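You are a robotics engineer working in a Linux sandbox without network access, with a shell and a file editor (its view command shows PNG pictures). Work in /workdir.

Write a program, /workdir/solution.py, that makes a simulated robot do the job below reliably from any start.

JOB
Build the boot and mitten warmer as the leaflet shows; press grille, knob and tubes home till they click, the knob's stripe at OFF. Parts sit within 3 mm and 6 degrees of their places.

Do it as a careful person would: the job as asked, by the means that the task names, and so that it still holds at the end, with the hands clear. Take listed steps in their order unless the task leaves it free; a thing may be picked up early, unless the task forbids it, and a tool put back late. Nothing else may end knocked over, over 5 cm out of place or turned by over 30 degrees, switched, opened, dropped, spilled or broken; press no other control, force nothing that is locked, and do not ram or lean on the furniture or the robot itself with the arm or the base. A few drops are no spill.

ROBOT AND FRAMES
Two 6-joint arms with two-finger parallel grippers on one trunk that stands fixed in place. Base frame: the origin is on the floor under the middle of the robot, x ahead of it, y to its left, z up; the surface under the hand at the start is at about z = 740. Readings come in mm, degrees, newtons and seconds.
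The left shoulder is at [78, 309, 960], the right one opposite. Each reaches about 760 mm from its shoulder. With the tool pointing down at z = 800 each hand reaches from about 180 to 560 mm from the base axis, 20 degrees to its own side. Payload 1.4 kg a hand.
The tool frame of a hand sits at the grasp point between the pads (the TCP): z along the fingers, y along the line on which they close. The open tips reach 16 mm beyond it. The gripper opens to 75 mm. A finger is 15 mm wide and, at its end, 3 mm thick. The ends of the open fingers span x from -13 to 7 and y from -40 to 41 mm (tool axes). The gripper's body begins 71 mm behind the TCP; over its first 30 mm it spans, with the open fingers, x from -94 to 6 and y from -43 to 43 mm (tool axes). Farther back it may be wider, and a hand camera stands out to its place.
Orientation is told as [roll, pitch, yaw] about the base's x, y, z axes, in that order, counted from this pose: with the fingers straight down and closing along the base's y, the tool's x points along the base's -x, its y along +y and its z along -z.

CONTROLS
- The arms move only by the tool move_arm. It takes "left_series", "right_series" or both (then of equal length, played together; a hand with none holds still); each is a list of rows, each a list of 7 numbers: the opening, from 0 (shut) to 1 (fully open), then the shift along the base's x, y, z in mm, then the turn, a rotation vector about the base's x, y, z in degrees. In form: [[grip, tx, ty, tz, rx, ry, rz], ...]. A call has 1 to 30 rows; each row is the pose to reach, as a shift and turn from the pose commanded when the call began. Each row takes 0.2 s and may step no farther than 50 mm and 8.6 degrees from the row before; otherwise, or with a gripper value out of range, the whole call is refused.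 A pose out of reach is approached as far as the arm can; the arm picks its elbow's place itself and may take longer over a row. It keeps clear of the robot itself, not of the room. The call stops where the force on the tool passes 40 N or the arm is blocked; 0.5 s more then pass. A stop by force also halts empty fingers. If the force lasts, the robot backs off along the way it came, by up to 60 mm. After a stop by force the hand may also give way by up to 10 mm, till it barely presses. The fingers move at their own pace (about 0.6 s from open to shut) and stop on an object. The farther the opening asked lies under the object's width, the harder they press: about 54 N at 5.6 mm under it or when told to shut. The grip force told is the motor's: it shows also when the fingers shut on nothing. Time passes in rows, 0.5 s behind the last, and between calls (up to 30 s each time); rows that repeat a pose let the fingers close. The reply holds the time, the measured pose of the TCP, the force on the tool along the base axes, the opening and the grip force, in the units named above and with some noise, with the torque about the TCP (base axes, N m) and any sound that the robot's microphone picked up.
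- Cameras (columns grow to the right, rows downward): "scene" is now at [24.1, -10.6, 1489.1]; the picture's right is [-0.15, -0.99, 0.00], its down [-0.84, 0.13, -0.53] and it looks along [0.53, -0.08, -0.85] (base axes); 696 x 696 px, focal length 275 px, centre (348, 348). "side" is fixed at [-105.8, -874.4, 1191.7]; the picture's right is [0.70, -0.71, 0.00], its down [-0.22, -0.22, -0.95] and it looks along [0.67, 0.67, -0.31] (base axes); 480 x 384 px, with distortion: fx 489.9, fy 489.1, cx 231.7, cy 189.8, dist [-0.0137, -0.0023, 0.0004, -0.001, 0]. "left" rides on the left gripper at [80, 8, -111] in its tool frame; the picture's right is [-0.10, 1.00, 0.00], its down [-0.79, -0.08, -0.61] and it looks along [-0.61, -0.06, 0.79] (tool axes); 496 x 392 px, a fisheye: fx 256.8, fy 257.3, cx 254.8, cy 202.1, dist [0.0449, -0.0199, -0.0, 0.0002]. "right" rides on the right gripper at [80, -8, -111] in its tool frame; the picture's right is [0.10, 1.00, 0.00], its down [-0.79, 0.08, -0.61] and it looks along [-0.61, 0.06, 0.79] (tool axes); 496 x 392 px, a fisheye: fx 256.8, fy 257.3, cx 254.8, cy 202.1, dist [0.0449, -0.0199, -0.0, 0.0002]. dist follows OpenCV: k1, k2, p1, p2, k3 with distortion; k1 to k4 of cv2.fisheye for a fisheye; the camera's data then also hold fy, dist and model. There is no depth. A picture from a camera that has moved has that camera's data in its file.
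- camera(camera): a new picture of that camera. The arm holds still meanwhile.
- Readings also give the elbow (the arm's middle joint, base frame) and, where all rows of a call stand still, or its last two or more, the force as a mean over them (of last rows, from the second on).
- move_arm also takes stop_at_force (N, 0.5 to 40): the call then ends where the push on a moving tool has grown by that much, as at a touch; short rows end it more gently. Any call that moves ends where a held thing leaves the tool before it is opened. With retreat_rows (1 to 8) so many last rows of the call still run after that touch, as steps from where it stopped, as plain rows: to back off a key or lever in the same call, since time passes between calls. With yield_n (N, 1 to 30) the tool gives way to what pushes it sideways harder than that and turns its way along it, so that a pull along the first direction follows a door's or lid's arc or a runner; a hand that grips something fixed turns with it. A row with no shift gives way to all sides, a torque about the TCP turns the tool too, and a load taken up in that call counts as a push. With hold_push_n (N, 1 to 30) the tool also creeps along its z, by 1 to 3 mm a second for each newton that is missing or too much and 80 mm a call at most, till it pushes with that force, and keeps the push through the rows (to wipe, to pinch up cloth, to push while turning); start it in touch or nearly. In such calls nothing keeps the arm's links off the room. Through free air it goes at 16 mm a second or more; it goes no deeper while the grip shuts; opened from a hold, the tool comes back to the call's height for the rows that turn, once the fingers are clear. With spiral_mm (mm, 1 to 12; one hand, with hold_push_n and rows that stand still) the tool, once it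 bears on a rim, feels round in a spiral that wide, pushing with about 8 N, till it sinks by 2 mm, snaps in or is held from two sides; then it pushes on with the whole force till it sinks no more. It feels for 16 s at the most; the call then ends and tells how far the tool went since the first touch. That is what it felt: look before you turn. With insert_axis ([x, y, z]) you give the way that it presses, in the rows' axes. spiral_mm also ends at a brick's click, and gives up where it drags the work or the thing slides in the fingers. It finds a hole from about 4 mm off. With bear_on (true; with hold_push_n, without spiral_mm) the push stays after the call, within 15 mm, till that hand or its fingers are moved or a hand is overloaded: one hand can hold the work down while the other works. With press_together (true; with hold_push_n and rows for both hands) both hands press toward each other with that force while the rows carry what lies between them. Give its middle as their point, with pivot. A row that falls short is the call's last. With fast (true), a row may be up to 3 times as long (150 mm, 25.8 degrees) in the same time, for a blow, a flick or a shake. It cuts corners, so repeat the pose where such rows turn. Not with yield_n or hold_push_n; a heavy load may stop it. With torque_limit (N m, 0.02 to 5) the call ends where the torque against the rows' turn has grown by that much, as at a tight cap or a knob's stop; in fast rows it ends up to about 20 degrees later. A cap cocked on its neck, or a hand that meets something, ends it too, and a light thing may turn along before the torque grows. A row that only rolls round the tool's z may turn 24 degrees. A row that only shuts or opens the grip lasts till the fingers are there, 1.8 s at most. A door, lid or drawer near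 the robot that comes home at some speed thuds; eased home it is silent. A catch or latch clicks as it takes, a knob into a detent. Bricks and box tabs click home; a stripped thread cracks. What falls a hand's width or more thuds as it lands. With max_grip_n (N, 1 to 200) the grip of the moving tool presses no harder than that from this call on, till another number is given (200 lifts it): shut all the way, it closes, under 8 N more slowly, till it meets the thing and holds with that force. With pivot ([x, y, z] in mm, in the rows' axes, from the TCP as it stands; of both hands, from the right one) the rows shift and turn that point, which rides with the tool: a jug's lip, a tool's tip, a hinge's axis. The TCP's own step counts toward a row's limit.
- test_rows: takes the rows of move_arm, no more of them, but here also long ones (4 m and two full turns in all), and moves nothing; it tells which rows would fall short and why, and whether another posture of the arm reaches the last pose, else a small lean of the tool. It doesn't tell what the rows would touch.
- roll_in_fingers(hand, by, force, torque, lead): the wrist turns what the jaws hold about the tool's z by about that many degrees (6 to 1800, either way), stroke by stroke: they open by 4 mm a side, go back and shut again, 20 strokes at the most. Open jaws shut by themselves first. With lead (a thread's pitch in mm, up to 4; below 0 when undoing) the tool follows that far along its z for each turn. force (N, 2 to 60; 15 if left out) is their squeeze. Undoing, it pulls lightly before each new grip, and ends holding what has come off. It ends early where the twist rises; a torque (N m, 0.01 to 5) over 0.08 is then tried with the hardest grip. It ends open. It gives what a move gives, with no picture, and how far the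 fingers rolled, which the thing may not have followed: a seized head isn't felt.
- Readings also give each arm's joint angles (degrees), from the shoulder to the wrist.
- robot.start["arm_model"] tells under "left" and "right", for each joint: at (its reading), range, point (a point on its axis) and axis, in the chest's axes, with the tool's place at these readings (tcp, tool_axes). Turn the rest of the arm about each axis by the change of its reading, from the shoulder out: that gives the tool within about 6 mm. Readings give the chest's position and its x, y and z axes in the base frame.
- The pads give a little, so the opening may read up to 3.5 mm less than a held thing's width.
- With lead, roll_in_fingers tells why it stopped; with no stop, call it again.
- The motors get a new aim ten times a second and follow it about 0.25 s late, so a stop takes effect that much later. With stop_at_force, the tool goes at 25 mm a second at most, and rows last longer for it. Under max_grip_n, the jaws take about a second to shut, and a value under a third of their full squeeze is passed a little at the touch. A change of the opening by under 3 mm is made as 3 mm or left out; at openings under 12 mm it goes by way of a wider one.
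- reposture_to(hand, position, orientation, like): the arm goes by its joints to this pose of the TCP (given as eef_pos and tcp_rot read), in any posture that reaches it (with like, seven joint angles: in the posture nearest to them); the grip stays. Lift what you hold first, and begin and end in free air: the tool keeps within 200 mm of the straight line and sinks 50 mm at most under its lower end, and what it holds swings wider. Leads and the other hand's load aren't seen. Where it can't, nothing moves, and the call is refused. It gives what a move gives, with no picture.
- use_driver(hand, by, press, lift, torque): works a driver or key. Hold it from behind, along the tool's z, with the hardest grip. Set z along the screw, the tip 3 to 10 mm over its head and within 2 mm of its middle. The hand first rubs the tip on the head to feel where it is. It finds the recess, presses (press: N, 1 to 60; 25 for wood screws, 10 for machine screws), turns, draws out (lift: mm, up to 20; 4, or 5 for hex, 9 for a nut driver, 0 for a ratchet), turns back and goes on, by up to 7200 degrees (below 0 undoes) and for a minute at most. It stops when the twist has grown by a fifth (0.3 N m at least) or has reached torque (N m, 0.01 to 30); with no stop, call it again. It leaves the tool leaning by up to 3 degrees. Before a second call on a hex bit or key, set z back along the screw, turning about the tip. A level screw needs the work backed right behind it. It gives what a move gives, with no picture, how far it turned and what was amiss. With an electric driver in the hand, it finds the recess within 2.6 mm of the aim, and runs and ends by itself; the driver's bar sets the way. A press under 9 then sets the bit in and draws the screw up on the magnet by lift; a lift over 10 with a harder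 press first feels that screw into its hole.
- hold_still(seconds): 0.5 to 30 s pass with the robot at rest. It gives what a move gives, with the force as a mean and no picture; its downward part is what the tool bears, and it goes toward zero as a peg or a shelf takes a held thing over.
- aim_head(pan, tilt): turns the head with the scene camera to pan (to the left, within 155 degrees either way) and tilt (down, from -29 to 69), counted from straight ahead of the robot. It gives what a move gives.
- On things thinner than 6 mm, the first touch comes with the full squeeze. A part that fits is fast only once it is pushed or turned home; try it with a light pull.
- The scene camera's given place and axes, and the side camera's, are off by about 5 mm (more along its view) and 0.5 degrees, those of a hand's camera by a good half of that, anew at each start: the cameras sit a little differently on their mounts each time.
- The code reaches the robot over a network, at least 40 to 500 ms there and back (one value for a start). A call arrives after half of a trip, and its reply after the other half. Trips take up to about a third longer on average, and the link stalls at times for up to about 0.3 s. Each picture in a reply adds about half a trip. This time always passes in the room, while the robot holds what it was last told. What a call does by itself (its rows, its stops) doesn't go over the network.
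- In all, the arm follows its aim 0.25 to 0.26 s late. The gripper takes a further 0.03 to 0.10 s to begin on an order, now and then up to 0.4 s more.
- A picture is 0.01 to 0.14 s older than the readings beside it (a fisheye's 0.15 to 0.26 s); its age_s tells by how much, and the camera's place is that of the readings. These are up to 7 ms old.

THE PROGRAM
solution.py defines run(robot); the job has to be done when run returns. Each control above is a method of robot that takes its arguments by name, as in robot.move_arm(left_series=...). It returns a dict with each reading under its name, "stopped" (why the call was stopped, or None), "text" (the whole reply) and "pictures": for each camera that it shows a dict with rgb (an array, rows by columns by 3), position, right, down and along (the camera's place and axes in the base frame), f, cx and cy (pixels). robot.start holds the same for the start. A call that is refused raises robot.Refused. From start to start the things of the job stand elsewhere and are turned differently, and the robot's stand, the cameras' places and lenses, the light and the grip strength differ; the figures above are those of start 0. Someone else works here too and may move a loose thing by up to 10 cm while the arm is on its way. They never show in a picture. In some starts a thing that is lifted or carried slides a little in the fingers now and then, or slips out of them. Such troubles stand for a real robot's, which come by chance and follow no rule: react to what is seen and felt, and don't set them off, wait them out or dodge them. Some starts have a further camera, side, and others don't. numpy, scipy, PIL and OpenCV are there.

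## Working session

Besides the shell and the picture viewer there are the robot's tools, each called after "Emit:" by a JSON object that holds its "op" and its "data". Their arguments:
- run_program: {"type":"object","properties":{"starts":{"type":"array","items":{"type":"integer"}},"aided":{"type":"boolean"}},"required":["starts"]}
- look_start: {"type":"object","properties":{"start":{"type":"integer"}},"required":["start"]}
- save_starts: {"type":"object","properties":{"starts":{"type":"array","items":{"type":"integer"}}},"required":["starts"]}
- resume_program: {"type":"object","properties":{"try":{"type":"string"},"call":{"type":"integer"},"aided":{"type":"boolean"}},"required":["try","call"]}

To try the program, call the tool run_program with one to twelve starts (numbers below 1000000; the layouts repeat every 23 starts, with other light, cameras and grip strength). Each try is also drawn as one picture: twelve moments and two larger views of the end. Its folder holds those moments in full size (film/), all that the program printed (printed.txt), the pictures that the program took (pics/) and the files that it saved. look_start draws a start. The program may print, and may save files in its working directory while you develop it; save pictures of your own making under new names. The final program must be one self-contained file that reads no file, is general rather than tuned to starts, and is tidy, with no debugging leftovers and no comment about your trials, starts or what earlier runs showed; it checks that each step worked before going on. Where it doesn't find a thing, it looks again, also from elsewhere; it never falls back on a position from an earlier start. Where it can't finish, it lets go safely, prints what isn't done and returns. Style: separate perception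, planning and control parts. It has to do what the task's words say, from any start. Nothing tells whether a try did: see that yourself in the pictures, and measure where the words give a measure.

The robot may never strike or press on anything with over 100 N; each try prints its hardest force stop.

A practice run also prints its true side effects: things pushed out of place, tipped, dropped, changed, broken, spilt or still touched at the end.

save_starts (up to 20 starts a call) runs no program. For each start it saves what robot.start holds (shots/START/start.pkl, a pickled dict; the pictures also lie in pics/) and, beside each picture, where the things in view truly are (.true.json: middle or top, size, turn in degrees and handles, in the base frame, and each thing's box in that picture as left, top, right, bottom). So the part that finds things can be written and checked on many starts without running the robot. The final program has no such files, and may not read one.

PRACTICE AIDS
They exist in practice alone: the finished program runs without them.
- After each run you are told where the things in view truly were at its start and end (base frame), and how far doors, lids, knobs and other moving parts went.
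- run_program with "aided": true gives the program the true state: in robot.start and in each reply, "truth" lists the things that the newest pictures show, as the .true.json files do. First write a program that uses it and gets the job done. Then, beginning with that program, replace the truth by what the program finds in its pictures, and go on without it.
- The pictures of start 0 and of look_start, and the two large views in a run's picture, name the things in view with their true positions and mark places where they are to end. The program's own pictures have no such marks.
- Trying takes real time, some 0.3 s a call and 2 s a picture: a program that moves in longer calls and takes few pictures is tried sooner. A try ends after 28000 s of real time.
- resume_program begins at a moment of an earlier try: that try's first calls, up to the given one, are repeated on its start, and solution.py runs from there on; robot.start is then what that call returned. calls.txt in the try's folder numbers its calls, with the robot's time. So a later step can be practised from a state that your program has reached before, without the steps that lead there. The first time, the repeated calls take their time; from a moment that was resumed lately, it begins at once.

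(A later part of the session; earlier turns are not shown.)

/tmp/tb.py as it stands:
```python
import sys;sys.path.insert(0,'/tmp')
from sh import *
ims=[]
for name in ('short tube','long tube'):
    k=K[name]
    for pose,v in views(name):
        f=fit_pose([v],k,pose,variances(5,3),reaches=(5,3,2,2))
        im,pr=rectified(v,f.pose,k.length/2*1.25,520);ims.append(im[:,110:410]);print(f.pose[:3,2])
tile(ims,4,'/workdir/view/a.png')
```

```bash
cd /workdir && cat src/h_control.py dev/harness.py
```

```text
# ======================================================================================
# Control of one arm
# ======================================================================================

class Blocked(Exception):
    """An arm could not make a move."""


class Arm:
    """Moves one hand.  Poses are true ones, except for `command`, which is as the motors see it."""

    ROWS_A_CALL = 30
    DITHER = np.array([1, 1, -1, 1, 1, 1]) * 0.5 * DEG      # shakes the joints free of friction

    def __init__(self, robot, side, calibration):
        self.robot, self.side, self.calibration = robot, side, calibration
        self.q, self.play, self.bias = None, np.zeros(6), np.zeros(6)
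        self.sounds = ""
        self.read(robot.start)
        self.command = self.q.copy()
        self.opening = self.width

    def read(self, reply):
        pose = shift(reply[self.side + "_eef_pos"])
        pose[:3, :3] = Rotation.from_euler("xyz", reply[self.side + "_tcp_rot"], True).as_matrix()
        q = solve_joints(self.side, pose @ POINTING_DOWN)
        if self.q is not None:
            self.play = np.clip(self.play + (q - self.q) / (0.15 * DEG), -1, 1)
        self.q, self.width = q, reply[self.side + "_width"]
        self.sounds += " " + (reply.get("heard") or "")

    def listen(self):
        """The sounds since the last time."""
        sounds, self.sounds = self.sounds, ""
        return sounds

    def tool(self):
        return self.calibration.tool(self.side, self.q - FLEX * (self.command - self.q), self.play)

    def joints_for(self, pose):
        return self.calibration.joints(self.side, pose, self.play)

    def send(self, postures, opening=None):
        """Commands some postures, one a row."""
        postures = np.clip(postures, JOINT_LOW - [0, 0, 0.05, 0, 0, 0], JOINT_HIGH)
        self.opening = self.opening if opening is None else opening
        rows, last = [], self.command
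        for q in postures:
            step = difference(forward(self.side, last), forward(self.side, q))
            count = int(max(np.linalg.norm(step[:3]) / 46, np.linalg.norm(step[3:]) / (8 * DEG))) + 1
            rows += list(np.linspace(last, q, count + 1)[1:])
            last = q
        for k in range(0, len(rows), self.ROWS_A_CALL):
            q = np.array(rows[k:k + self.ROWS_A_CALL])
            steps = difference(forward(self.side, self.command), forward(self.side, q))
            grip = np.full(len(q), np.clip(self.opening / FULL_OPENING, 0, 1))
            series = np.c_[grip, steps[:, :3], steps[:, 3:] / DEG].tolist()
            reply = self.robot.move_arm(**{self.side + "_series": series})
            self.command = q[-1]
            self.read(reply)
            if reply["stopped"]:
                self.resync()
                raise Blocked(reply["stopped"])

    def resync(self):
        """Makes the robot's commanded pose, which a stop leaves unknown, the present one."""
        self.command, self.bias = self.q, np.zeros(6)
        pose = forward(self.side, self.q)
        turns = Rotation.from_matrix((pose @ inverse(POINTING_DOWN))[:3, :3]).as_euler("xyz", True)
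        with suppress(self.robot.Refused):
            self.read(self.robot.reposture_to(hand=self.side, position=origin(pose).tolist(),
                                              orientation=turns.tolist(),
                                              like=np.insert(self.q / DEG, 2, 0).tolist()))

    def set_opening(self, opening):
        self.send([self.command], opening)

    def follow(self, postures, gaps, opening=None):
        """Goes along a planned way, the slower the nearer it comes to things."""
        tools = forward(self.side, postures)
        steps = difference(tools[:-1], tools[1:])
        far = np.linalg.norm(steps[:, :3], axis=1)
        turned = np.linalg.norm(steps[:, 3:], axis=1)
        pace = np.clip(0.9 * np.minimum(gaps[:-1], gaps[1:]), 12, 44)
        time = np.r_[0, np.cumsum(np.maximum(far / pace, turned / (pace / 44 * 7.8 * DEG)) + 1e-6)]
        moments = np.linspace(0, time[-1], int(time[-1]) + 2)[1:]
        self.bias = np.zeros(6)
        self.send(np.stack([np.interp(moments, time, joint) for joint in postures.T], -1), opening)
        if np.abs(difference(tools[-1], forward(self.side, self.q))[:3]).max() > 25:
            self.resync()
            raise Blocked("the arm fell short of its way")

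    def pushing(self, force, point):
        """By how much the command must lead the joints for a point of the tool to exert a force."""
        point = apply(self.tool(), [point])[0]
        return joint_torques(self.side, self.q, force, point) * (1 + FLEX) / STIFFNESS

    def steer(self, stages, point=PINCH, dither=1.0, circling=0.0):
        """Goes straight through stages: a pose, a downward force at a point, a number of rows.

        With `circling`, a level force of that size goes round and round meanwhile.
        """
        pose, postures = self.tool(), []
        lead = self.command - self.joints_for(pose)
        for next_pose, force, rows in stages:
            shares = np.arange(1, rows + 1) / rows
            next_lead = self.pushing(-force * UP, point) + self.bias
            postures += list(self.joints_for(between(pose, next_pose, shares))
                             + lead + shares[:, None] * (next_lead - lead))
            pose, lead = next_pose, next_lead
        row = np.arange(len(postures))
        fading = np.clip(row[::-1] / 3, 0, 1)[:, None]
        sideways = np.array([self.pushing(np.eye(3)[k], point) for k in (0, 1)])
        round_about = np.c_[np.cos(row * np.pi / 3), np.sin(row * np.pi / 3)] @ sideways
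        shaking = (-1.0) ** row[:, None] * self.DITHER
        self.send(postures + fading * (dither * shaking + circling * round_about))

    def hover(self, pose, rows=3):
        """Goes to a pose in free air, and learns by how much the joints fall short there."""
        self.steer([(pose, 0, rows), (pose, 0, 5)])
        self.bias = self.bias + 0.6 * np.clip(self.joints_for(pose) - self.q, -DEG, DEG)

    def relax(self):
        """Takes all force off whatever the hand holds or touches."""
        self.steer([(self.tool(), 0, 5)], dither=0.6)

    def rise(self, by, along=None):
        """Goes up as far as the joints allow, by default along the pads."""
        tool = self.tool()
        heights = np.linspace(by, 0, 11)
        poses = shift(heights[:, None] * (rising(tool) if along is None else along)) @ tool
        margins = joint_margin(self.joints_for(poses))
        k = np.argmax(margins >= min(margins[-1], 0))
        self.steer([(poses[k], 0, int(heights[k] / 8) + 1)], dither=0)


class Insertion:
    """Feels a held part into its seat.  Offsets are those of its foot from the seat's mouth."""

    HOVER = 7.0
    TOUCH = 3.0                     # N
    CIRCLES = (1.1, 1.6, 2.2)       # N
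    PRESSES = (21.0, 27.0)          # N

    def __init__(self, arm, grasp, goal, seat):
        to_foot = shift(0, 0, -seat.kind.length / 2)
        self.arm, self.depth = arm, seat.depth
        self.at_mouth = shift(0, 0, seat.depth) @ goal @ grasp
        self.foot = origin(inverse(grasp) @ to_foot)
        self.mouth = apply(self.at_mouth, [self.foot])[0]
        self.tolerance = min(0.45 * seat.depth, 8)

    def tool_at(self, aside, height):
        return shift(*aside[:2], height) @ self.at_mouth

    def offset(self):
        return apply(self.arm.tool(), [self.foot])[0] - self.mouth

    def steer(self, aside, stages, **options):
        stages = [(self.tool_at(aside, height), force, rows) for height, force, rows in stages]
        self.arm.steer(stages, self.foot, **options)
        return self.offset()[2]

    def is_in(self):
        return self.offset()[2] < self.tolerance - self.depth

    def seek(self, aside):
        """Sets the part down and rubs it round until it drops in; tells whether it did."""
        self.arm.hover(self.tool_at(aside, self.HOVER))
        rim = 0.0
        height = self.steer(aside, [(-1, 0, 6), (-1, self.TOUCH, 5)])
        for force in (*self.CIRCLES, None):
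            if height < rim - 2.5:
                height = rim = self.sink()
            if self.is_in() or force is None or np.linalg.norm(self.offset()[:2] - aside[:2]) > 7:
                break
            rim = height if abs(height - rim) > 2.5 else rim
            height = self.steer(aside, [(rim - 1, self.TOUCH, 14)], dither=0, circling=force)
        return self.is_in()

    def sink(self):
        """Lowers a part that seems to have entered to the bottom of its seat."""
        aside = self.offset()
        rows = int(np.clip((self.depth + aside[2]) / 2, 1, 8))
        return self.steer(aside, [(-self.depth, 0, rows), (-self.depth, 4, 7)])

    def withdraw(self):
        here = self.offset()
        self.steer(here, [(here[2], 0, 3), (max(here[2], 0) + SEAT_RISE, 0, 4)], dither=0.5)

    def press(self):
        """Presses the part home; tells whether it clicked."""
        here = self.offset()
        self.arm.listen()
        for force in self.PRESSES:
            with suppress(Blocked):
                self.steer(here, [(here[2], force, 8), (here[2], force, 4)], dither=0.6)
            if "snap" in self.arm.sounds:
                break
        self.steer(here, [(here[2], 0, 7)], dither=0.6)
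        return "snap" in self.arm.sounds and "pop" not in self.arm.listen()

    def resists_pull(self):
        here = self.offset()
        lifted = self.steer(here, [(here[2], -4, 3), (here[2], -4, 5)]) - here[2]
        self.steer(here, [(here[2], 0, 4), (here[2], self.TOUCH, 3), (here[2], 0, 3)])
        return lifted < 2.5


# ---------------- development harness ----------------
import pickle,time,sys,traceback,os,io
np.set_printoptions(precision=1,suppress=True,linewidth=220)
RESUME=None;STOP_AFTER=None;OVERLAYS=True
class Spy:
    def __init__(s,robot):
        s.robot=robot;s.start=robot.start;s.Refused=robot.Refused;s.n=0;s.f=open('calls.pkl','wb');pickle.dump(('start',{},robot.start),s.f);s.clock=robot.start['clock'];s.truth={};s.t0=time.time();s.rows=0;s.pics=0
        s.note(robot.start)
    def note(s,r):
        if r.get('truth'): s.seen=r['truth'] if isinstance(r['truth'],list) else r['truth'].get('things',[])
        else: s.seen=[]
        for t in s.seen:
            if t['name']=='blower base': s.truth['base']=t
    def __getattr__(s,name):
        def call(**kw):
            if name=='camera': flush()
            try: r=getattr(s.robot,name)(**kw)
            except s.Refused as e:
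                s.n+=1;pickle.dump((name,kw,str(e)),s.f);log('REFUSED',name,e);raise
            s.n+=1;pickle.dump((name,kw,r),s.f);s.f.flush()
            if 'clock' in r: s.clock=r['clock']
            if name=='camera': s.note(r);s.pics+=1;s.picn=s.n
            if r.get('stopped') or r.get('heard'): log('TEXT',name,r.get('stopped'),r.get('heard'))
            return r
        return call
SPY=None;B=None;DEPTH=[0]
def log(*a): print(f"[{SPY.n:3d} {SPY.clock:5.0f}]"+' '*DEPTH[0],*a,flush=True)
FITS=[]
def note_fit(view,shape,start,f):
    FITS.append((view,shape,start,f,view.pose.copy()))
def _wrap_fit(name,single):
    inner=globals()[name]
    def w(views,shape,start,*a,**k):
        FD[0]+=1
        try: f=inner(views,shape,start,*a,**k)
        finally: FD[0]-=1
        if FD[0]==0: note_fit(views if single else views[-1],shape,start,f)
        return f
    globals()[name]=w
FD=[0]
for _n,_s in (('fit_pose',0),('fit_widely',0),('fit_near_or_far',1)): _wrap_fit(_n,_s)
def nm(shape): return getattr(shape,'name',None) or {id(BASE):'base',id(LEAFLET):'leaflet',id(TUBE_BOARD):'board',id(NOZZLE_RACK):'rack'}.get(id(shape),'fingers')
def flush():
    if FITS and OVERLAYS:
        v=FITS[-1][0]
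        im=cv2.resize((255*(np.clip(v.rgb,0,255)/255.)**.75).astype(np.uint8)[:,:,::-1],None,fx=2,fy=2,interpolation=cv2.INTER_CUBIC);keep=v.pose
        for vv,shape,st,f,pose in FITS:
            if vv is not v: continue
            v.pose=pose
            for T,col in ((st,(0,0,255)),(f.pose,(0,255,0))):
                for u in v.pixels(shape.contours(T,v.eye)[0]):
                    if abs(u).max()<3000: cv2.circle(im,tuple(int(x) for x in np.round((u+.5)*2-.5)),0,col,-1)
        v.pose=keep
        cv2.imwrite(f'v{SPY.picn:03d}.jpg',im if v.fisheye is None else im[::-1,::-1],[1,88])
    FITS.clear()
def fits(shape):
    l=[(st,f) for v,s,st,f,p in FITS if s is shape]
    if not l: return ''
    st,f=l[-1];d=difference(st,f.pose)
    return f"sup {f.support:.2f} vis {f.visible:.2f} moved {np.linalg.norm(d[:3]):.1f}mm {np.linalg.norm(d[3:])/DEG:.1f}d"
def show(T): return 'None' if T is None else f"{origin(T)} lean {lean_of(T)/DEG:.0f}"
TN={'impeller':'fan impeller','grille':'fan grille','knob':'timer knob','cartridge':'charcoal cartridge','short tube':'short air tube','long tube':'long air tube','mitten nozzle':'mitten nozzle','boot nozzle':'boot nozzle'}
def vs_truth(shape,pose):
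    tb=SPY.truth.get('base');c=[t for t in SPY.seen if t['name']==TN.get(getattr(shape,'name',''))]
    if not tb or not c or pose is None or B.world.base.pose is None: return ''
    T=shift(*tb['centre'][:2],795)@turn(2,tb['yaw']*DEG);dyaw=wrap(heading_of(T)-heading_of(B.world.base.pose))
    P=T@inverse(B.world.base.pose)@pose
    t=min(c,key=lambda t:np.linalg.norm(origin(P)-t['centre']))
    out=f"ERR {origin(P)-t['centre']} tilt est {min(lean_of(P),np.pi-lean_of(P))/DEG:.0f} true {t['tilt']}"
    if shape is KNOB: out+=f" yaw err {wrap(heading_of(P)-(t['yaw']+90)*DEG)/DEG:.1f}"
    return out
def trace(cls,name,before=None,after=None):
    inner=getattr(cls,name)
    def w(self,*a,**k):
        t=time.process_time()
        if before: log(name,before(self,*a,**k));DEPTH[0]+=1
        try: r=inner(self,*a,**k)
        finally:
            if before: DEPTH[0]-=1
        if after:
            x=after(self,r,*a,**k);t=time.process_time()-t
            if x is not None: log(name+':',x,f'cpu {t:.0f}s' if t>3 else '')
        return r
    setattr(cls,name,w)
def smove(m):
    if m is None: return 'None'
    a,b=m.start@m.grasp,m.goal@m.grasp
    return f"{m.part.shape.name} {m.side} cost {m.cost:.1f} sure {m.sure} from {origin(m.start).round()} lean {180-lean_of(a)/DEG:.0f} roll {np.degrees(np.arcsin(a[2,1])):.0f} to {m.seat.spot if m.seat else origin(m.goal).round()} lean {180-lean_of(b)/DEG:.0f} hold {origin(m.grasp@shift(PINCH))[2]:.0f} open {m.opening:.0f}"
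def sgrasp(g):
    if g is None: return 'None'
    p=inverse(g);return f"at {origin(p)} ax {np.degrees(np.arctan2(p[0,2],-p[2,2])):.1f} {np.degrees(np.arcsin(p[1,2])):.1f}"
trace(Builder,'calibrate',lambda s,arm:arm.side)
trace(Builder,'survey',lambda s,*a,**k:'',lambda s,r,*a,**k:'lost: '+str([nm(t.shape) for t in s.world.parts+s.world.fixtures if t.pose is None]))
trace(Builder,'supply',lambda s,seats:f"======== {seats[0].kind.name} (real {time.time()-SPY.t0:.0f}s, {SPY.pics} pics)")
for _n in ('press_anew','inspect','clear_hands','put_down','look_among','fit'): trace(Builder,_n,lambda s,*a,**k:'')
trace(Builder,'grip',None,lambda s,r,arm,part,*a:f"width {arm.width} {sgrasp(s.hold.grasp)}")
trace(Builder,'let_go',None,lambda s,r,*a:'')
trace(GraspPlanner,'next_move',None,lambda s,r,*a:smove(r))
trace(GraspPlanner,'pressing_move',None,lambda s,r,*a:smove(r))
trace(PathPlanner,'route',None,lambda s,r,side,*a:'NONE' if r is None else (f"{side} {len(r[0])} min gap {r[1].min():.0f}" if r[1].min()<3 or len(r[0])>100 else None))
SUR=[0]
trace(Calibration,'surprise',None,lambda s,r,*a:SUR.__setitem__(0,r))
trace(Perception,'look',None,lambda s,v,name:f"{name} base {v.shows_base} {fits(BASE)}"+(f" surprise {SUR[0]:.1f}" if v.shows_base else ''))
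trace(Perception,'measure',None,lambda s,r,v,t:f"{nm(t.shape)} {r} {fits(t.shape)} {show(t.pose)} {vs_truth(t.shape,t.pose)}")
trace(Perception,'find',None,lambda s,r,v,t,*a:f"{nm(t.shape)} {show(t.pose) if r else False} {vs_truth(t.shape,t.pose)}" if v.fisheye is not None or SPY.pics>1 else None)
trace(Perception,'measure_held',None,lambda s,r,v,p,tool,g:f"{fits(p.shape)} {sgrasp(r)} {vs_truth(p.shape,tool@inverse(g if r is None else r))}")
trace(Perception,'measure_seated',None,lambda s,r,v,p:f"{nm(p.shape)} {r} {fits(p.shape)} lean {lean_of(p.pose)/DEG:.1f} {vs_truth(p.shape,p.pose)}")
trace(Insertion,'steer',None,lambda s,r,aside,stages,**o:f"aim {np.array(aside[:2],float)} F {stages[-1][1]} h {stages[-1][0]:.1f} circ {o.get('circling',0)} -> {s.offset()} w {s.arm.width}")
trace(Insertion,'seek',None,lambda s,r,*a:r)
trace(Insertion,'press',None,lambda s,r,*a:r)
trace(Insertion,'resists_pull',None,lambda s,r,*a:r)
def named(): return {k:v for k,v in globals().items() if isinstance(v,Shape) or (isinstance(v,type) and v.__module__==Shape.__module__)}
def save(b):
    ids={id(v):k for k,v in named().items()};ids[id(SPY)]='SPY';ids[id(b.grasp_planner.grasps)]='grasps'
    with open(f'state{SPY.n}.pkl','wb') as f:
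        p=pickle.Pickler(f);p.persistent_id=lambda o:ids.get(id(o));p.dump(b.__dict__)
def load(b,file):
    objs=dict(named(),SPY=SPY,grasps=b.grasp_planner.grasps)
    class U(pickle.Unpickler):
        def persistent_load(s,k): return objs[k]
    d=U(open(file,'rb')).load()
    def fill(new,fresh):
        for k,v in fresh.__dict__.items(): new.__dict__.setdefault(k,v)
    for k in ('eyes','grasp_planner','path_planner','world','calibration'): fill(d[k],getattr(b,k))
    for s in MIRROR: fill(d['arms'][s],b.arms[s])
    b.__dict__.update(d)
class Enough(BaseException): pass
_next=Builder.next_task
def next_task(self):
    save(self)
    if STOP_AFTER and STOP_AFTER(self): raise Enough
    return _next(self)
Builder.next_task=next_task
def run(robot):
    global SPY,B
    SPY=Spy(robot);SPY.picn=0;B=Builder(SPY)
    if RESUME:
        load(B,RESUME);SPY.n=int(RESUME.split('state')[-1][:-4])
    try: B.build()
    except Enough: pass
    except Exception: traceback.print_exc(file=sys.stdout)
    flush();B.finish();log('UNDONE',B.undone(),f"real {time.time()-SPY.t0:.0f}s cpu {time.process_time():.0f}s pics {SPY.pics}")
```

```bash
cd /workdir && cat src/i_job.py
```

```text
# ======================================================================================
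# The job
# ======================================================================================

class Setback(Exception):
    """A step did not work, and can be tried again."""


@dataclass
class Hold:
    """A part in a hand; the grasps are the tool's pose in the part's frame."""
    arm: Arm
    part: Thing
    grasp: np.ndarray           # as last seen
    taken: np.ndarray           # as the fingers closed, or since the part slid


def squared_up(grasp):
    """A grasp as it is once the pads have centred the part and turned it parallel to them."""
    pose = inverse(grasp)
    pose = aligned(pose, pose[:3, 2] * [1, 0, 1])
    pose[1, 3] = 0
    return inverse(pose)


class Builder:
    PATIENCE = 10               # setbacks in a row after which the job is given up
    AIMS = ((0, 0), (0, 0), (4, 0), (-4, 0), (0, 3.5), (0, -3.5), (8, 0), (-8, 0))

    def __init__(self, robot):
        self.robot = robot
        self.steps = leaflet_steps()
        self.world = World(self.steps)
        self.calibration = Calibration()
        self.arms = {side: Arm(robot, side, self.calibration) for side in MIRROR}
        self.eyes = Perception(robot, self.arms, self.world, self.calibration)
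        self.grasp_planner = GraspPlanner(self.world, self.calibration)
        self.path_planner = PathPlanner(self.world, self.calibration)
        self.hold = None
        self.calibrated = set()
        self.looked_from = []       # postures from which a part could not be made out

    # ---- getting about ----

    def travel(self, arm, goal, opening=None):
        """Takes an arm to a posture, the other one being out of the way."""
        if goal is not PARKED:
            self.park(self.arms[OTHER[arm.side]])
        load = (self.hold.part, self.hold.grasp) if self.hold and self.hold.arm is arm else None
        way = self.path_planner.route(arm.side, arm.q, goal, max(opening or 0, arm.width), load)
        if way is None:
            raise Setback("no free way for the arm")
        arm.follow(*way, opening)

    def park(self, arm):
        if np.abs(arm.q - PARKED).max() > 5 * DEG:
            self.travel(arm, PARKED)

    def calibrate(self, arm):
        """Looks at the base from the postures in which an arm is least well known."""
        side = arm.side
        postures = self.path_planner.viewpoints(side, origin(self.world.base.pose), (250, 330), 55)

        def doubt(q):
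            covariance = self.calibration.uncertainty(partial(self.calibration.tool, side, q, 0))
            return np.trace(covariance[:3, :3]) + 200 ** 2 * np.trace(covariance[3:, 3:])

        postures = list(postures[::len(postures) // 60 + 1])
        postures.sort(key=lambda q, middle=np.median(postures, 0): -self.path_planner.travel_of(q, middle))
        good_looks = 0
        for _ in range(min(9, len(postures))):
            self.travel(arm, postures.pop(), FULL_OPENING)
            good_looks += self.eyes.look(side).shows_base
            if good_looks == 5:
                break
            if good_looks:
                postures.sort(key=doubt)
        if good_looks < 2:
            raise Setback("the hand's camera does not find the base")
        self.calibrated.add(side)

    def ready_arm(self, side):
        if side not in self.calibrated:
            self.calibrate(self.arms[side])
        return self.arms[side]

    # ---- finding things ----

    def survey(self, fallen=False):
        """Looks over the table with the head's camera, the arms being out of the way."""
        for arm in self.arms.values():
            self.park(arm)
        for pan in (None, 0, 30, -30):
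            if pan is not None:
                self.robot.aim_head(pan=pan, tilt=55)
            view = self.eyes.look("scene")
            if view.shows_base:
                self.eyes.find_table(view)
                self.eyes.take_stock(view, fallen)
                return view
        raise Setback("the base is not to be seen")

    def locate(self, kind):
        """The loose parts of a kind; if all are lost, the hands' cameras search the table."""
        def found():
            return [part for part in self.world.loose(kind) if part.pose is not None]

        if not found():
            view = self.survey(fallen=True)
            spots = self.world.spots(WORK_AREA.clip(None, [840, 760]), 25, 10) + (TABLE_HEIGHT + 15) * UP
            solids = self.world.solids()
            spots = spots[clearance(spots[:, None], 0, solids) > 5]
            wanted = 1 + 8.0 * ~view.sees(spots, solids)
            for part in self.world.loose(kind):
                if part.last_place is not None:
                    wanted += 20 * (np.linalg.norm((spots - part.last_place)[:, :2], axis=1) < 110)
            for _ in range(12):
                if found():
                    break
                wanted *= 1 - 0.9 * self.look_among(spots, wanted)
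        if not found():
            raise Setback(f"no {kind.name} is to be seen")
        return found()

    def look_among(self, spots, wanted):
        """Takes stock from over the most wanted of some spots; tells which ones that has covered."""
        near = np.linalg.norm(spots[:, None] - spots, axis=-1) < 110
        k = (near @ wanted).argmax()
        arm = self.ready_arm("left" if spots[k, 1] > 0 else "right")
        posture = self.path_planner.viewpoint(arm.side, Thing(BOOT, shift(spots[k])), arm.q)
        if posture is None:
            return near[k]
        self.travel(arm, posture, FULL_OPENING)
        view = self.eyes.look(arm.side)
        self.eyes.take_stock(view, fallen=True)
        covered = view.sees(spots, self.world.solids()) & (np.linalg.norm(spots - view.eye, axis=1) < 400)
        return covered | (np.linalg.norm(spots - spots[k], axis=1) < 60)

    def look_at(self, arm, thing, near, unlike=()):
        """A view of a thing from well above it."""
        posture = self.path_planner.viewpoint(arm.side, thing, near, unlike)
        if posture is None:
            raise Setback("no place to look from")
        self.travel(arm, posture, FULL_OPENING)
        return self.eyes.look(arm.side)

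    def study(self, part, move):
        """Measures a loose part from above, with the hand that is to take it."""
        arm = self.ready_arm(move.side if move else "left" if origin(part.pose)[1] > 0 else "right")
        near = arm.joints_for(move.start @ move.grasp) if move else arm.q
        for _ in range(3):
            if self.eyes.study(self.look_at(arm, part, near, self.looked_from), part):
                return arm.side
            if part.pose is None:
                break
            self.looked_from.append(arm.q)
        part.lose()
        raise Setback(f"the {part.shape.name} is not where it was")

    # ---- taking a part and letting it go ----

    def reach_for(self, move, measure):
        """Brings the open fingers round a part, after a last look, and shuts them."""
        arm, part = self.arms[move.side], move.part
        part.pose = move.start
        planned = move.start @ move.grasp
        opening = self.grasp_planner.widest_opening(arm.side, part, planned, move.opening)
        self.travel(arm, arm.joints_for(risen(planned, LOOK_RISE)), opening)
        arm.hover(risen(planned, LOOK_RISE), 1)
        if not measure(self.eyes.look(arm.side), part):
            raise Setback(f"the {part.shape.name} is not as expected")
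        tool = part.pose @ move.grasp
        if (np.abs(difference(planned, tool)) > np.repeat([9, 9 * DEG], 3)).any():
            raise Setback(f"the {part.shape.name} lies otherwise than planned")
        arm.steer([(risen(tool, 20), 0, 3), (tool, 0, 6), (tool, 0, 4)])
        miss = np.linalg.norm(origin(arm.tool() @ shift(PINCH)) - origin(tool @ shift(PINCH)))
        if miss > 5:
            raise Setback("something is in the fingers' way")
        if miss > 1.8:
            arm.bias = arm.bias + 0.6 * (arm.joints_for(tool) - arm.q)
            arm.steer([(tool, 0, 6)])
        self.grip(arm, part, move.sure)

    def grip(self, arm, part, sure=True):
        grasp = inverse(part.pose) @ arm.tool()
        arm.set_opening(0)
        if not -4 < arm.width - part.shape.width < (3 if sure else 35):
            part.doubt = None
            raise Setback(f"the fingers did not close on the {part.shape.name}")
        if arm.width < part.shape.width + 1:
            grasp = squared_up(grasp)
        self.hold, part.held = Hold(arm, part, grasp, grasp), True

    def check_hold(self):
        """Notes where the held part is, or that it has slipped out."""
        hold = self.hold
        hold.part.pose = hold.arm.tool() @ inverse(hold.grasp)
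        if hold.arm.width < 0.5 * hold.part.shape.width:
            self.hold = None
            hold.part.lose()
            raise Setback(f"the {hold.part.shape.name} slipped out of the fingers")

    def look_at_hold(self):
        """Measures how the part sits in the fingers; returns the view."""
        hold = self.hold
        self.check_hold()
        view = self.eyes.look(hold.arm.side)
        grasp = self.eyes.measure_held(view, hold.part, hold.arm.tool(), hold.taken)
        if grasp is not None:
            hold.grasp = grasp
            if (np.abs(difference(inverse(hold.taken), inverse(grasp))) > np.repeat([4, 4 * DEG], 3)).any():
                hold.taken = grasp
        self.check_hold()
        return view

    def let_go(self, pose, seat=None):
        """Opens the fingers on a part that rests at a pose, and takes the hand up and away."""
        arm, part = self.hold.arm, self.hold.part
        clicked = part.clicked
        opening = self.grasp_planner.widest_opening(arm.side, part, arm.tool(), arm.width + 9)
        arm.set_opening(opening)
        self.hold = None
        part.rest_at(pose, seat)
        part.clicked = clicked
        arm.rise(LOOK_RISE)

    def put_down(self, goal):
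        """Puts the held part on the table."""
        hold, arm = self.hold, self.hold.arm
        self.travel(arm, arm.joints_for(shift(0, 0, 20) @ goal @ hold.grasp))
        self.look_at_hold()
        tool = goal @ hold.grasp
        arm.hover(shift(0, 0, 10) @ tool)
        arm.steer([(tool, 0, 5), (tool, 1.5, 4)])
        arm.relax()
        self.check_hold()
        self.let_go(shift(*(origin(hold.part.pose) - origin(goal))[:2], 0) @ goal)

    # ---- fitting a part ----

    def place_for_hold(self, stops):
        return self.grasp_planner.place_for(self.hold.arm.side, self.hold.part, self.hold.grasp, stops)

    def aim_at(self, seat):
        """The insertion of the held part, as it now sits in the fingers, and its pose when home."""
        place = self.place_for_hold([Stop(self.world.goal(seat), seat)])
        if place is None:
            raise Setback(f"the {seat.kind.name} cannot be fitted as it is held")
        return Insertion(self.hold.arm, self.hold.grasp, place[0], seat), place[0]

    def fit(self, seat):
        """Feels the held part into a seat, presses it home if it is to click, and lets it go."""
        hold, arm = self.hold, self.hold.arm
        insertion, goal = self.aim_at(seat)
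        self.travel(arm, arm.joints_for(insertion.tool_at((0, 0), SEAT_RISE + 3)))
        arm.hover(insertion.tool_at((0, 0), SEAT_RISE), 1)
        arm.listen()
        for aim in self.AIMS:
            self.calibration.doubt_base(0.7, 0.2)
            self.check_carrier(self.look_at_hold(), seat)
            goal = spun_like(self.world.goal(seat), goal) if seat.kind is not KNOB else self.world.goal(seat)
            insertion = Insertion(arm, hold.grasp, goal, seat)
            across = insertion.at_mouth[:3, 1]
            if insertion.seek(aim[0] * np.cross(across, UP) + aim[1] * across):
                break
            insertion.withdraw()
        else:
            raise Setback(f"the {seat.kind.name} does not go in")
        self.check_hold()
        if insertion.offset()[2] < -seat.depth - insertion.tolerance:
            raise Setback(f"the {seat.kind.name} finds nothing to rest on")
        hold.part.pose, hold.part.seat = goal, seat
        if seat.clicks:
            self.press_home(insertion)
        else:
            arm.relax()
            self.note_pop(arm, seat)
        self.let_go(goal, seat)
        self.calibration.doubt_base(1, 0.3)
        self.confirm(arm, hold.part)

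    def note_pop(self, arm, seat):
        carrier = self.world.part_in(seat.on)
        if carrier and "pop" in arm.listen():
            carrier.clicked = False
            return True
        return False

    def check_carrier(self, view, seat):
        carrier = self.world.part_in(seat.on)
        if carrier:
            if self.note_pop(self.hold.arm, seat):
                raise Setback("a tube has come loose")
            if self.eyes.measure_seated(view, carrier) is False:
                carrier.pose = spun_like(self.world.goal(carrier.seat), carrier.pose)

    def press_home(self, insertion):
        """Presses the held part; if it does not click, lets it right itself and presses again."""
        arm, part = self.hold.arm, self.hold.part
        part.clicked = insertion.press()
        if not part.clicked:
            arm.relax()
            arm.set_opening(arm.width + 7)
            self.hold, part.held = None, False
            self.grip(arm, part)
            insertion = Insertion(arm, inverse(part.pose) @ arm.tool(), part.pose, part.seat)
            part.clicked = insertion.press() or insertion.resists_pull()

    def press_anew(self, part):
        """Takes a new hold on a part that is in its seat but has not clicked, and presses it."""
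        move = self.grasp_planner.pressing_move(part)
        if move is None:
            raise Setback(f"the {part.shape.name} cannot be reached")
        arm = self.ready_arm(move.side)
        self.grasp_planner.failures.append(move.start @ move.grasp)
        self.confirm(arm, part, self.look_at(arm, part, arm.joints_for(move.start @ move.grasp)))
        self.reach_for(move, lambda view, part: self.eyes.measure_seated(view, part) is not False)
        part.pose = spun_like(self.world.goal(part.seat), part.pose)
        insertion = Insertion(arm, self.hold.grasp, part.pose, part.seat)
        insertion.steer((0, 0), [(insertion.offset()[2], 2, 6)])
        self.press_home(insertion)
        self.let_go(part.pose, part.seat)
        self.calibration.doubt_base(1, 0.3)
        if not part.clicked:
            raise Setback(f"the {part.shape.name} does not click")

    def confirm(self, arm, part, view=None):
        """Makes sure that a part is in its seat, looking from elsewhere if it seems not to be."""
        postures = []
        seen = self.eyes.measure_seated(view or self.eyes.look(arm.side), part)
        while seen is False and len(postures) < 2:
            postures.append(arm.q)
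            seen = self.eyes.measure_seated(self.look_at(arm, part, arm.q, postures), part)
        if seen is False:
            for other in self.world.parts:
                if other.seat and other.seat.on is part.seat:
                    other.lose()
            part.lose()
            raise Setback(f"the {part.shape.name} is not in its place")

    # ---- the order of things ----

    def supply(self, seats):
        """Makes one move that brings a part nearer to one of some seats."""
        parts = self.locate(seats[0].kind)
        move = self.grasp_planner.next_move(parts, seats)
        part = move.part if move else parts[len(self.grasp_planner.failures) % len(parts)]
        for _ in range(2):
            side = self.study(part, move)
            move = self.grasp_planner.next_move([part], seats) or self.grasp_planner.clearing_move(part)
            if move is None:
                self.grasp_planner.failures.append(part.pose)
                raise Setback(f"the {part.shape.name} cannot be reached")
            if move.side == side and move.part is part:
                break
            part = move.part
        arm = self.ready_arm(move.side)
        failures = self.grasp_planner.failures
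        failures.append(move.start @ move.grasp)
        self.reach_for(move, self.eyes.measure)
        arm.rise(LOOK_RISE + 10, UP)
        self.look_at_hold()
        failures[-1] = move.goal @ move.grasp
        if move.seat:
            self.fit(move.seat)
        else:
            place = self.place_for_hold([Stop(move.goal)])
            if place is None:
                raise Setback(f"the {part.shape.name} cannot be put down as planned")
            self.put_down(place[0])
        failures.pop()

    def next_task(self):
        """The first thing that the leaflet asks and that is not done; None if there is none."""
        for step in self.steps:
            for part in map(self.world.part_in, step):
                if part and part.seat.clicks and not part.clicked:
                    return partial(self.press_anew, part)
            seats = [seat for seat in step if not self.world.part_in(seat)]
            if seats:
                return partial(self.supply, seats)
        return None

    def undone(self):
        seats = [(seat, self.world.part_in(seat)) for step in self.steps for seat in step]
        return [seat.kind.name for seat, part in seats if not part or seat.clicks and not part.clicked]

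    def inspect(self):
        """Looks the finished warmer over."""
        for part in self.world.parts:
            side = "left" if origin(part.pose)[1] > 0 else "right"
            if part.shape is BOOT:
                arm = self.ready_arm(side)
                view = self.look_at(arm, self.world.base, arm.q)
                for other in self.world.parts:
                    self.confirm(arm, other, view)
                return

    def clear_hands(self):
        """After a setback: puts down what is held, and takes the hands up from the things."""
        if self.hold:
            with suppress(Setback):
                self.check_hold()
        if self.hold and self.hold.part.seat:
            self.hold.arm.relax()
            self.let_go(self.hold.part.pose, self.hold.part.seat)
        for arm in self.arms.values():
            held = self.hold and self.hold.arm is arm
            if not held and arm.opening == 0:
                arm.set_opening(min(arm.width + 15, FULL_OPENING))
            if self.path_planner.arm_gaps(arm.side, arm.q[None], arm.width, None)[0] < 20 or held:
                arm.rise(LOOK_RISE)
        if self.hold:
            self.look_at_hold()
            place = self.place_for_hold(self.grasp_planner.relay_stops(self.hold.part))
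            if place is None:
                raise Setback("no place to put the part down")
            self.put_down(place[0])

    def build(self):
        """Works through the leaflet until all is done, or until setbacks keep coming."""
        setbacks, fewest_left, troubled = 0, len(self.undone()), False
        while setbacks < self.PATIENCE:
            try:
                if troubled:
                    self.clear_hands()
                troubled = False
                if self.world.base.pose is None:
                    self.survey()
                task = self.next_task()
                if task is None:
                    self.inspect()
                    return
                task()
            except (Setback, Blocked, self.robot.Refused) as trouble:
                print(f"Setback: {trouble}.")
                setbacks, troubled = setbacks + 1, True
            if len(self.undone()) < fewest_left:
                setbacks, fewest_left = 0, len(self.undone())
                self.grasp_planner.failures.clear()
                self.looked_from.clear()

    def finish(self):
        """Leaves the hands empty and clear of the table."""
        for action in (self.clear_hands, *(partial(self.park, arm) for arm in self.arms.values())):
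            with suppress(Setback, Blocked, self.robot.Refused):
                action()


def run(robot):
    builder = Builder(robot)
    try:
        builder.build()
    finally:
        builder.finish()
        undone = builder.undone()
        print(f"Not done: {', '.join(undone)}." if undone else "The warmer is built.")
```

```bash
cd /workdir && cat dev/col.py dev/tb.py dev/tb3.py dev/tb4.py dev/tb5.py
```

```text
CASES=[]
def keep(view,part,tag):
    d=dict(view.__dict__);d['likenesses']={};d['tones']=None;d['rgb']=d['rgb'].astype(np.float16);d['hidden']=d['hidden'].astype(np.uint8);d['rims']=d['rims'].astype(np.uint8)
    d['tc']=np.median(B.eyes.table_colours['left'],0)
    c=[t for t in SPY.seen if t['name']==TN[part.shape.name]]
    CASES.append((tag,SPY.n,part.shape.name,d,part.pose.copy(),[(s.pose,tuple(s.half)) for s in B.world.solids([part])],c))
    pickle.dump(CASES,open('tubes.pkl','wb'))
def close_view(b,side,part,near,unlike):
    pp=b.path_planner;target=origin(part.pose)
    q=np.concatenate([pp.viewpoints(side,target,(135,150,165,180,200),16,o) for o in (14,27)])
    if not len(q): return None
    cams=b.calibration.hand_camera(side,q,0);way=origin(cams)-target
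    ends=apply(part.pose,np.outer([-1,1],UP)*(part.shape.length/2+6))
    local=apply(inverse(cams),ends);ang=np.arctan2(local[...,1],local[...,2])/DEG
    ok=(ang.min(1)>-39)&(ang.max(1)<-2)
    costs=np.linalg.norm(way,axis=1)+100*(1-unit(way)[:,2])+100*np.abs(unit(way)@part.pose[:3,2])+.05*pp.travel_of(q,near)+1000*~ok
    for o in unlike: costs+=100*np.exp(-(pp.travel_of(q,o)/100)**2)
    log('close',np.linalg.norm(way,axis=1)[costs.argmin()],unit(way)[costs.argmin()],costs.min())
    return q[costs.argmin()]
def build(b):
    b.survey();arm=b.ready_arm('left')
    tubes=sorted([p for p in b.world.parts if p.shape in TUBES and p.pose is not None],key=lambda p:origin(p.pose)[1])
    for part in tubes:
        try:
            v=b.look_at(arm,part,arm.q)
            if not b.eyes.study(v,part): continue
            keep(v,part,'far');un=[]
            for k in range(2):
                q=close_view(b,'left',part,arm.q,un)
                if q is None: break
                un.append(q);b.travel(arm,q,75);v=b.eyes.look('left')
                if b.eyes.measure(v,part): keep(v,part,'close')
        except (Setback,Blocked) as e: log('SETBACK',e)
Builder.build=build
Builder.finish=lambda s:None
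import sys;sys.path.insert(0,'/workdir/dev')
from util import *
from hf import mkview,K
def tubecases(pattern='018*'):
    out=[]
    for f in sorted(glob.glob(f'/workdir/runs/{pattern}/tubes.pkl')):
        for tag,n,name,d,pose,solids,c in pickle.load(open(f,'rb')):
            t=min(c,key=lambda t:np.linalg.norm(origin(pose)-t['centre']))
            if tpose(t)[:3,2]@pose[:3,2]<0: pose=pose@turn(0,np.pi)
            out.append((f.split('/')[-2][-2:],tag,n,K[name],mkview(d),pose,[Solid(*s) for s in solids]))
    return out
def endpic(v,k,pose,S=5,half=26,mark=None):
    im=canvas(v,S,.7);r=[]
    if mark is not None:
        for T,col in mark: dots(im,v,k.contours(T,v.eye)[0],col,S)
    im=cv2.copyMakeBorder(im,half*S*2,half*S*2,half*S*2,half*S*2,0)
    for e in (-1,1):
        u=v.pixels(apply(pose,[[0,0,e*(k.length/2-3)]]))[0];h=int(half*.58/v.pixel_size(origin(pose))*1.25)
        x,y=((u+2*half)*S).astype(int)
        r.append(cv2.resize(im[max(y-h*S,0):y+h*S,max(x-h*S,0):x+h*S],(200,200),interpolation=cv2.INTER_AREA))
    return np.hstack(r)
if __name__=='__main__':
    C=tubecases();print(len(C));ims=[]
    for run,tag,n,k,v,pose,solids in C[int(sys.argv[1]):int(sys.argv[2])]:
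        im=endpic(v,k,pose);cv2.putText(im,f'{run} {n} {tag}',(3,14),0,.5,(0,255,255));ims.append(im)
    tile(ims,3,'/workdir/view/a.png')
import sys;sys.path.insert(0,'/workdir/dev')
from tb import *
from scipy.optimize import least_squares
R=15.8
A=np.arange(72)*np.pi/36;SP=np.c_[np.cos(A),np.sin(A),0*A]
def mask(v,pose,L,c,box,sigma,S=4):
    P=np.concatenate([(R-c)*SP-L/2*UP]+[R*SP+z*UP for z in (-L/2+c*1.0,-L/2+12,-L/2+26)])
    u=(v.pixels(apply(pose,P))-box[:2]+.5)*S-.5
    im=np.zeros((box[3]*S,box[2]*S),np.uint8);cv2.fillConvexPoly(im,cv2.convexHull(np.int32(np.round(u*16))),255,cv2.LINE_AA,4)
    return cv2.GaussianBlur(cv2.resize(np.float32(im)/255,None,fx=1/S,fy=1/S,interpolation=cv2.INTER_AREA),(0,0),sigma)
def end(v,k,pose,solids,show=None):
    L=k.length;P=np.concatenate([R*SP+z*UP for z in (-L/2,-L/2+26)]);u=v.pixels(apply(pose,P))
    lo=np.floor(u.min(0)-10).astype(int);hi=np.ceil(u.max(0)+10).astype(int);box=np.r_[lo,hi-lo]
    pix=np.stack(np.meshgrid(np.arange(lo[0],hi[0]),np.arange(lo[1],hi[1])),-1).astype(float)
    b=v.rgb*np.float32(TABLE_RGB/v.tc);C=v.sample(b[...,0]-b[...,2],pix);free=v.sample(v.hidden,pix)<.01
    a0,a1=v.pixels(apply(pose,[[0,0,-L/2],[0,0,-L/2+14]]));d=unit(a1-a0);near=(pix-a1)@d<0
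    c=1.2;sig=1.2;T=pose;grow=0
    for it in range(4):
        m=mask(v,T,L,c,box,sig);wide=cv2.GaussianBlur(m,(0,0),1.0)
        def fill(w): 
            w=np.float32(w*free);return cv2.GaussianBlur(C*w,(0,0),2.5,)/(cv2.GaussianBlur(w,(0,0),2.5)+1e-6)
        bg,fg=fill(wide<.04),fill(wide>.96);con=bg-fg
        band=(wide>.04)&(wide<.96)&near&free&(con>8)
        if band.sum()<60: return 1.2,9
        r=(bg-C)/np.maximum(con,8)-m;gy,gx=np.gradient(m);g=np.hypot(gx,gy)
        dc=(mask(v,T,L,c+.7,box,sig)-mask(v,T,L,max(c-.7,0),box,sig))/(c+.7-max(c-.7,0))
        px=v.pixel_size(apply(T,[[0,0,-L/2]])[0]);cen=pix-a0
        J=np.stack([dc,-gx,-gy,g,sig*cv2.Laplacian(m,-1),-(gx*cen[...,0]+gy*cen[...,1])/30,-(gy*cen[...,0]-gx*cen[...,1])/30],-1)[band];rr=r[band]
        w0=1/(0.06**2+(2.0/con[band])**2);x=np.zeros(7);pri=np.diag([1/3.**2,.1,.1,1/.6**2,1/.3**2,1/.6**2,1/.6**2])
        for j in range(4):
            w=w0/(1+(rr-J@x)**2*w0/2);H=J.T@(w[:,None]*J)+pri*3;x=np.linalg.solve(H,J.T@(w*rr))
        c=np.clip(c+x[0],0,4);sig=np.clip(sig+x[4],.7,2.5)
        Jp=(v.pixels(apply(T,[[0,0,-L/2]])+np.eye(3))-v.pixels(apply(T,[[0,0,-L/2]]))).T
        T=shift(np.linalg.pinv(Jp)@x[1:3])@T
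    if show is not None: show.append(cv2.resize(np.uint8(np.clip(128+400*(r-0)*band,0,255)),(130,130))[...,None].repeat(3,2))
    return c,np.sqrt(np.linalg.inv(H)[0,0]*3)
if __name__=='__main__':
    C=tubecases();t=time.time();rows=[]
    for run,tag,n,k,v,pose,solids in C:
        f,tp=end(v,k,pose,solids),end(v,k,pose@turn(0,np.pi),solids)
        rows.append(f"{run} {n} {tag[0]} {k.name[0]} ln{lean_of(pose)/DEG:3.0f} foot {f[0]:.1f}±{f[1]:.1f} top {tp[0]:.1f}±{tp[1]:.1f}"+(' XX' if f[0]<tp[0] else '   '))
    for i in range(0,len(rows),3): print(' | '.join(rows[i:i+3]))
    print(time.time()-t)
import sys;sys.path.insert(0,'/workdir/dev')
from tb import *
FLIP={('25',16),('25',18),('25',20),('32',35),('32',37),('32',39),('34',31),('34',33),('34',35),('34',37),('34',39),('34',41),('39',27),('39',29),('39',31),('24',33),('24',35),('24',37)}
A=np.arange(48)*np.pi/24;SP=np.c_[np.cos(A),np.sin(A),0*A]
R=15.8
def body(L,a,b,ratio=1.0): return Shape('grey',[np.concatenate([r*SP+z*UP for r,z in ((R-a,-L/2),(R,-L/2+a*ratio),(R,L/2-b*ratio),(R-b,L/2))])],0)
def ends(v,k,pose,solids,show=None,ratio=1.0,N0=.05,N1=1.5,FILL=2.0,LOC=12):
    L=k.length;u=v.pixels(k.outline(pose,v.eye)[0]);lo=np.floor(u.min(0)-12);size=(np.ceil(u.max(0)+12)-lo).astype(int)
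    pix=lo+np.stack(np.meshgrid(np.arange(size[0]),np.arange(size[1])),-1)
    b=v.rgb*np.float32(TABLE_RGB/v.tc);C=v.sample(b[...,0]-b[...,2],pix);free=v.sample(v.hidden,pix)<.01
    def render(x):
        P=body(L,*x[6:8].clip(0),ratio).outline(displaced(pose,x[:6]),v.eye,500)[0]
        im=np.zeros(size[::-1]*4,np.uint8);cv2.fillPoly(im,[np.int32(np.round(((v.pixels(P)-lo)*4+1.5)*16))],255,cv2.LINE_AA,4)
        return cv2.GaussianBlur(cv2.resize(np.float32(im)/255,tuple(size),interpolation=cv2.INTER_AREA),(0,0),x[8])
    x0=np.r_[np.zeros(6),1,1,1.2];x=x0.copy();steps=np.r_[.4,.4,.4,.01,.01,.01,.6,.6,.2]
    sd=np.r_[2,2,2,.04,.04,.04,2,2,.3,.5]
    for it in range(5):
        m=render(x);wide=cv2.GaussianBlur(m,(0,0),1.0)
        def fill(w):
            w=np.float32(w*free);return cv2.GaussianBlur(C*w,(0,0),FILL)/(cv2.GaussianBlur(w,(0,0),FILL)+1e-6)
        bg,fg=fill(wide<.05),fill(wide>.95);con=bg-fg
        band=(wide>.05)&(wide<.95)&free&(con>8)
        if band.sum()<100: return np.array([1,1.]),np.array([9,9.])
        r=((bg-C)/np.maximum(con,8)-m)
        J=np.stack([(render(x+s)-m)/s.sum() for s in np.diag(steps)]+[np.hypot(*np.gradient(m))],-1)[band];rr=r[band]
        w0=1/(N0**2+(N1/con[band])**2)/4;d=np.zeros(10);pri=np.diag(sd**-2.)
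        for j in range(4):
            w=w0/(1+(rr-J@d)**2*w0*(1 if it<2 else 2));H=J.T@(w[:,None]*J)+pri;d=np.linalg.solve(H,J.T@(w*rr)+pri@np.r_[x0-x,0])
        x=x+d[:9];x[6:8]=x[6:8].clip(0,4);x[8]=x[8].clip(.7,2.5)
    if show is not None:
        im=np.zeros(size[::-1]);im[band]=rr-J@d;show.append(cv2.resize(np.uint8(np.clip(128+300*im,0,255)),None,fx=2,fy=2,interpolation=0)[...,None].repeat(3,2));print(x,d[9])
    return x[6:8],np.sqrt(np.diag(np.linalg.inv(H))[6:8])
def labelled(): return [(run,tag,n,k,v,pose@turn(0,np.pi) if (run,n) in FLIP else pose,solids) for run,tag,n,k,v,pose,solids in tubecases()]
if __name__=='__main__':
    t=time.time();rows=[]
    for run,tag,n,k,v,pose,solids in labelled():
        c,s=ends(v,k,pose,solids)
        rows.append(f"{run} {n} {tag[0]} {k.name[0]} foot {c[0]:.1f}±{s[0]:.1f} top {c[1]:.1f}±{s[1]:.1f}"+(' XX' if c[0]<c[1] else '   '))
    for i in range(0,len(rows),3): print(' | '.join(rows[i:i+3]))
    print(time.time()-t)
import sys;sys.path.insert(0,'/workdir/dev')
from tb4 import *
def body(L,a,b,R=15.8): return Shape('grey',[np.concatenate([r*SP+z*UP for r,z in ((R-a,-L/2),(R,-L/2+b),(R,L/2))])],0)
class Pic:
    def __init__(s,v,k,pose,FILL=2.0):
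        s.v=v;u=v.pixels(k.outline(pose,v.eye)[0]);s.lo=np.floor(u.min(0)-12);s.size=(np.ceil(u.max(0)+12)-s.lo).astype(int)
        s.pix=s.lo+np.stack(np.meshgrid(np.arange(s.size[0]),np.arange(s.size[1])),-1)
        b=v.rgb*np.float32(TABLE_RGB/v.tc);s.C=v.sample(b[...,0]-b[...,2],s.pix);s.free=v.sample(v.hidden,s.pix)<.01;s.FILL=FILL
    def render(s,shape,pose,sig=1.7):
        P=shape.outline(pose,s.v.eye,500)[0]
        im=np.zeros(s.size[::-1]*6,np.uint8);cv2.fillPoly(im,[np.int32(np.round(((s.v.pixels(P)-s.lo)*6+2.5)*16))],255,8,4)
        return cv2.GaussianBlur(cv2.resize(np.float32(im)/255,tuple(s.size),interpolation=cv2.INTER_AREA),(0,0),sig)
    def alpha(s,m):
        def fill(w):
            w=np.float32(w*s.free);return cv2.GaussianBlur(s.C*w,(0,0),s.FILL)/(cv2.GaussianBlur(w,(0,0),s.FILL)+1e-6)
        bg,fg=fill(m<.03),fill(m>.97);con=bg-fg
        return (bg-s.C)/np.maximum(con,8),con,(m>.03)&(m<.97)&s.free&(con>8)
    def fit(s,shape,pose,N0=.03,N1=1.5,its=4):
        x=np.zeros(6);steps=np.r_[.4,.4,.4,.01,.01,.01];sd=np.r_[2,2,2,.04,.04,.04,.5,.4]
        for it in range(its):
            m=s.render(shape,displaced(pose,x));a,con,band=s.alpha(m);r=(a-m)[band]
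            J=np.stack([(s.render(shape,displaced(pose,x+d))-m)/d.sum() for d in np.diag(steps)]+[np.hypot(*np.gradient(m)),1.7*cv2.Laplacian(m,-1)],-1)[band]
            w0=1/(N0**2+(N1/con[band])**2);d=np.zeros(8);pri=np.diag(sd**-2.)*4
            for j in range(4):
                w=w0/(1+(r-J@d)**2*w0/4);d=np.linalg.solve(J.T@(w[:,None]*J)+pri,J.T@(w*r)-pri@np.r_[x,0,0])
            x=x+d[:6]
        return displaced(pose,x),np.log1p((r-J@d)**2*w0/4).mean(),d[6:]
if __name__=='__main__':
    C=labelled();sel=[C[i] for i in (4,5,14,20,25,31,37,47,49,53,59,61)]
    for a,b,R,dl in [(2,2,15.8,0),(2,3,15.8,0),(2,4,15.8,0),(1.5,3,15.8,0),(1.5,4,15.8,0),(2,5,15.8,0),(2.5,3,15.8,0),(2,3,15.6,0),(2,3,16,0),(2,3,15.8,1),(2,3,15.8,-1)]:
        o=[Pic(v,k,pose).fit(body(k.length+dl,a,b,R),pose,its=3) for run,tag,n,k,v,pose,solids in sel]
        print(a,b,R,dl,'%.4f'%np.mean([x[1] for x in o]),np.mean([x[2] for x in o],0),flush=True)
```

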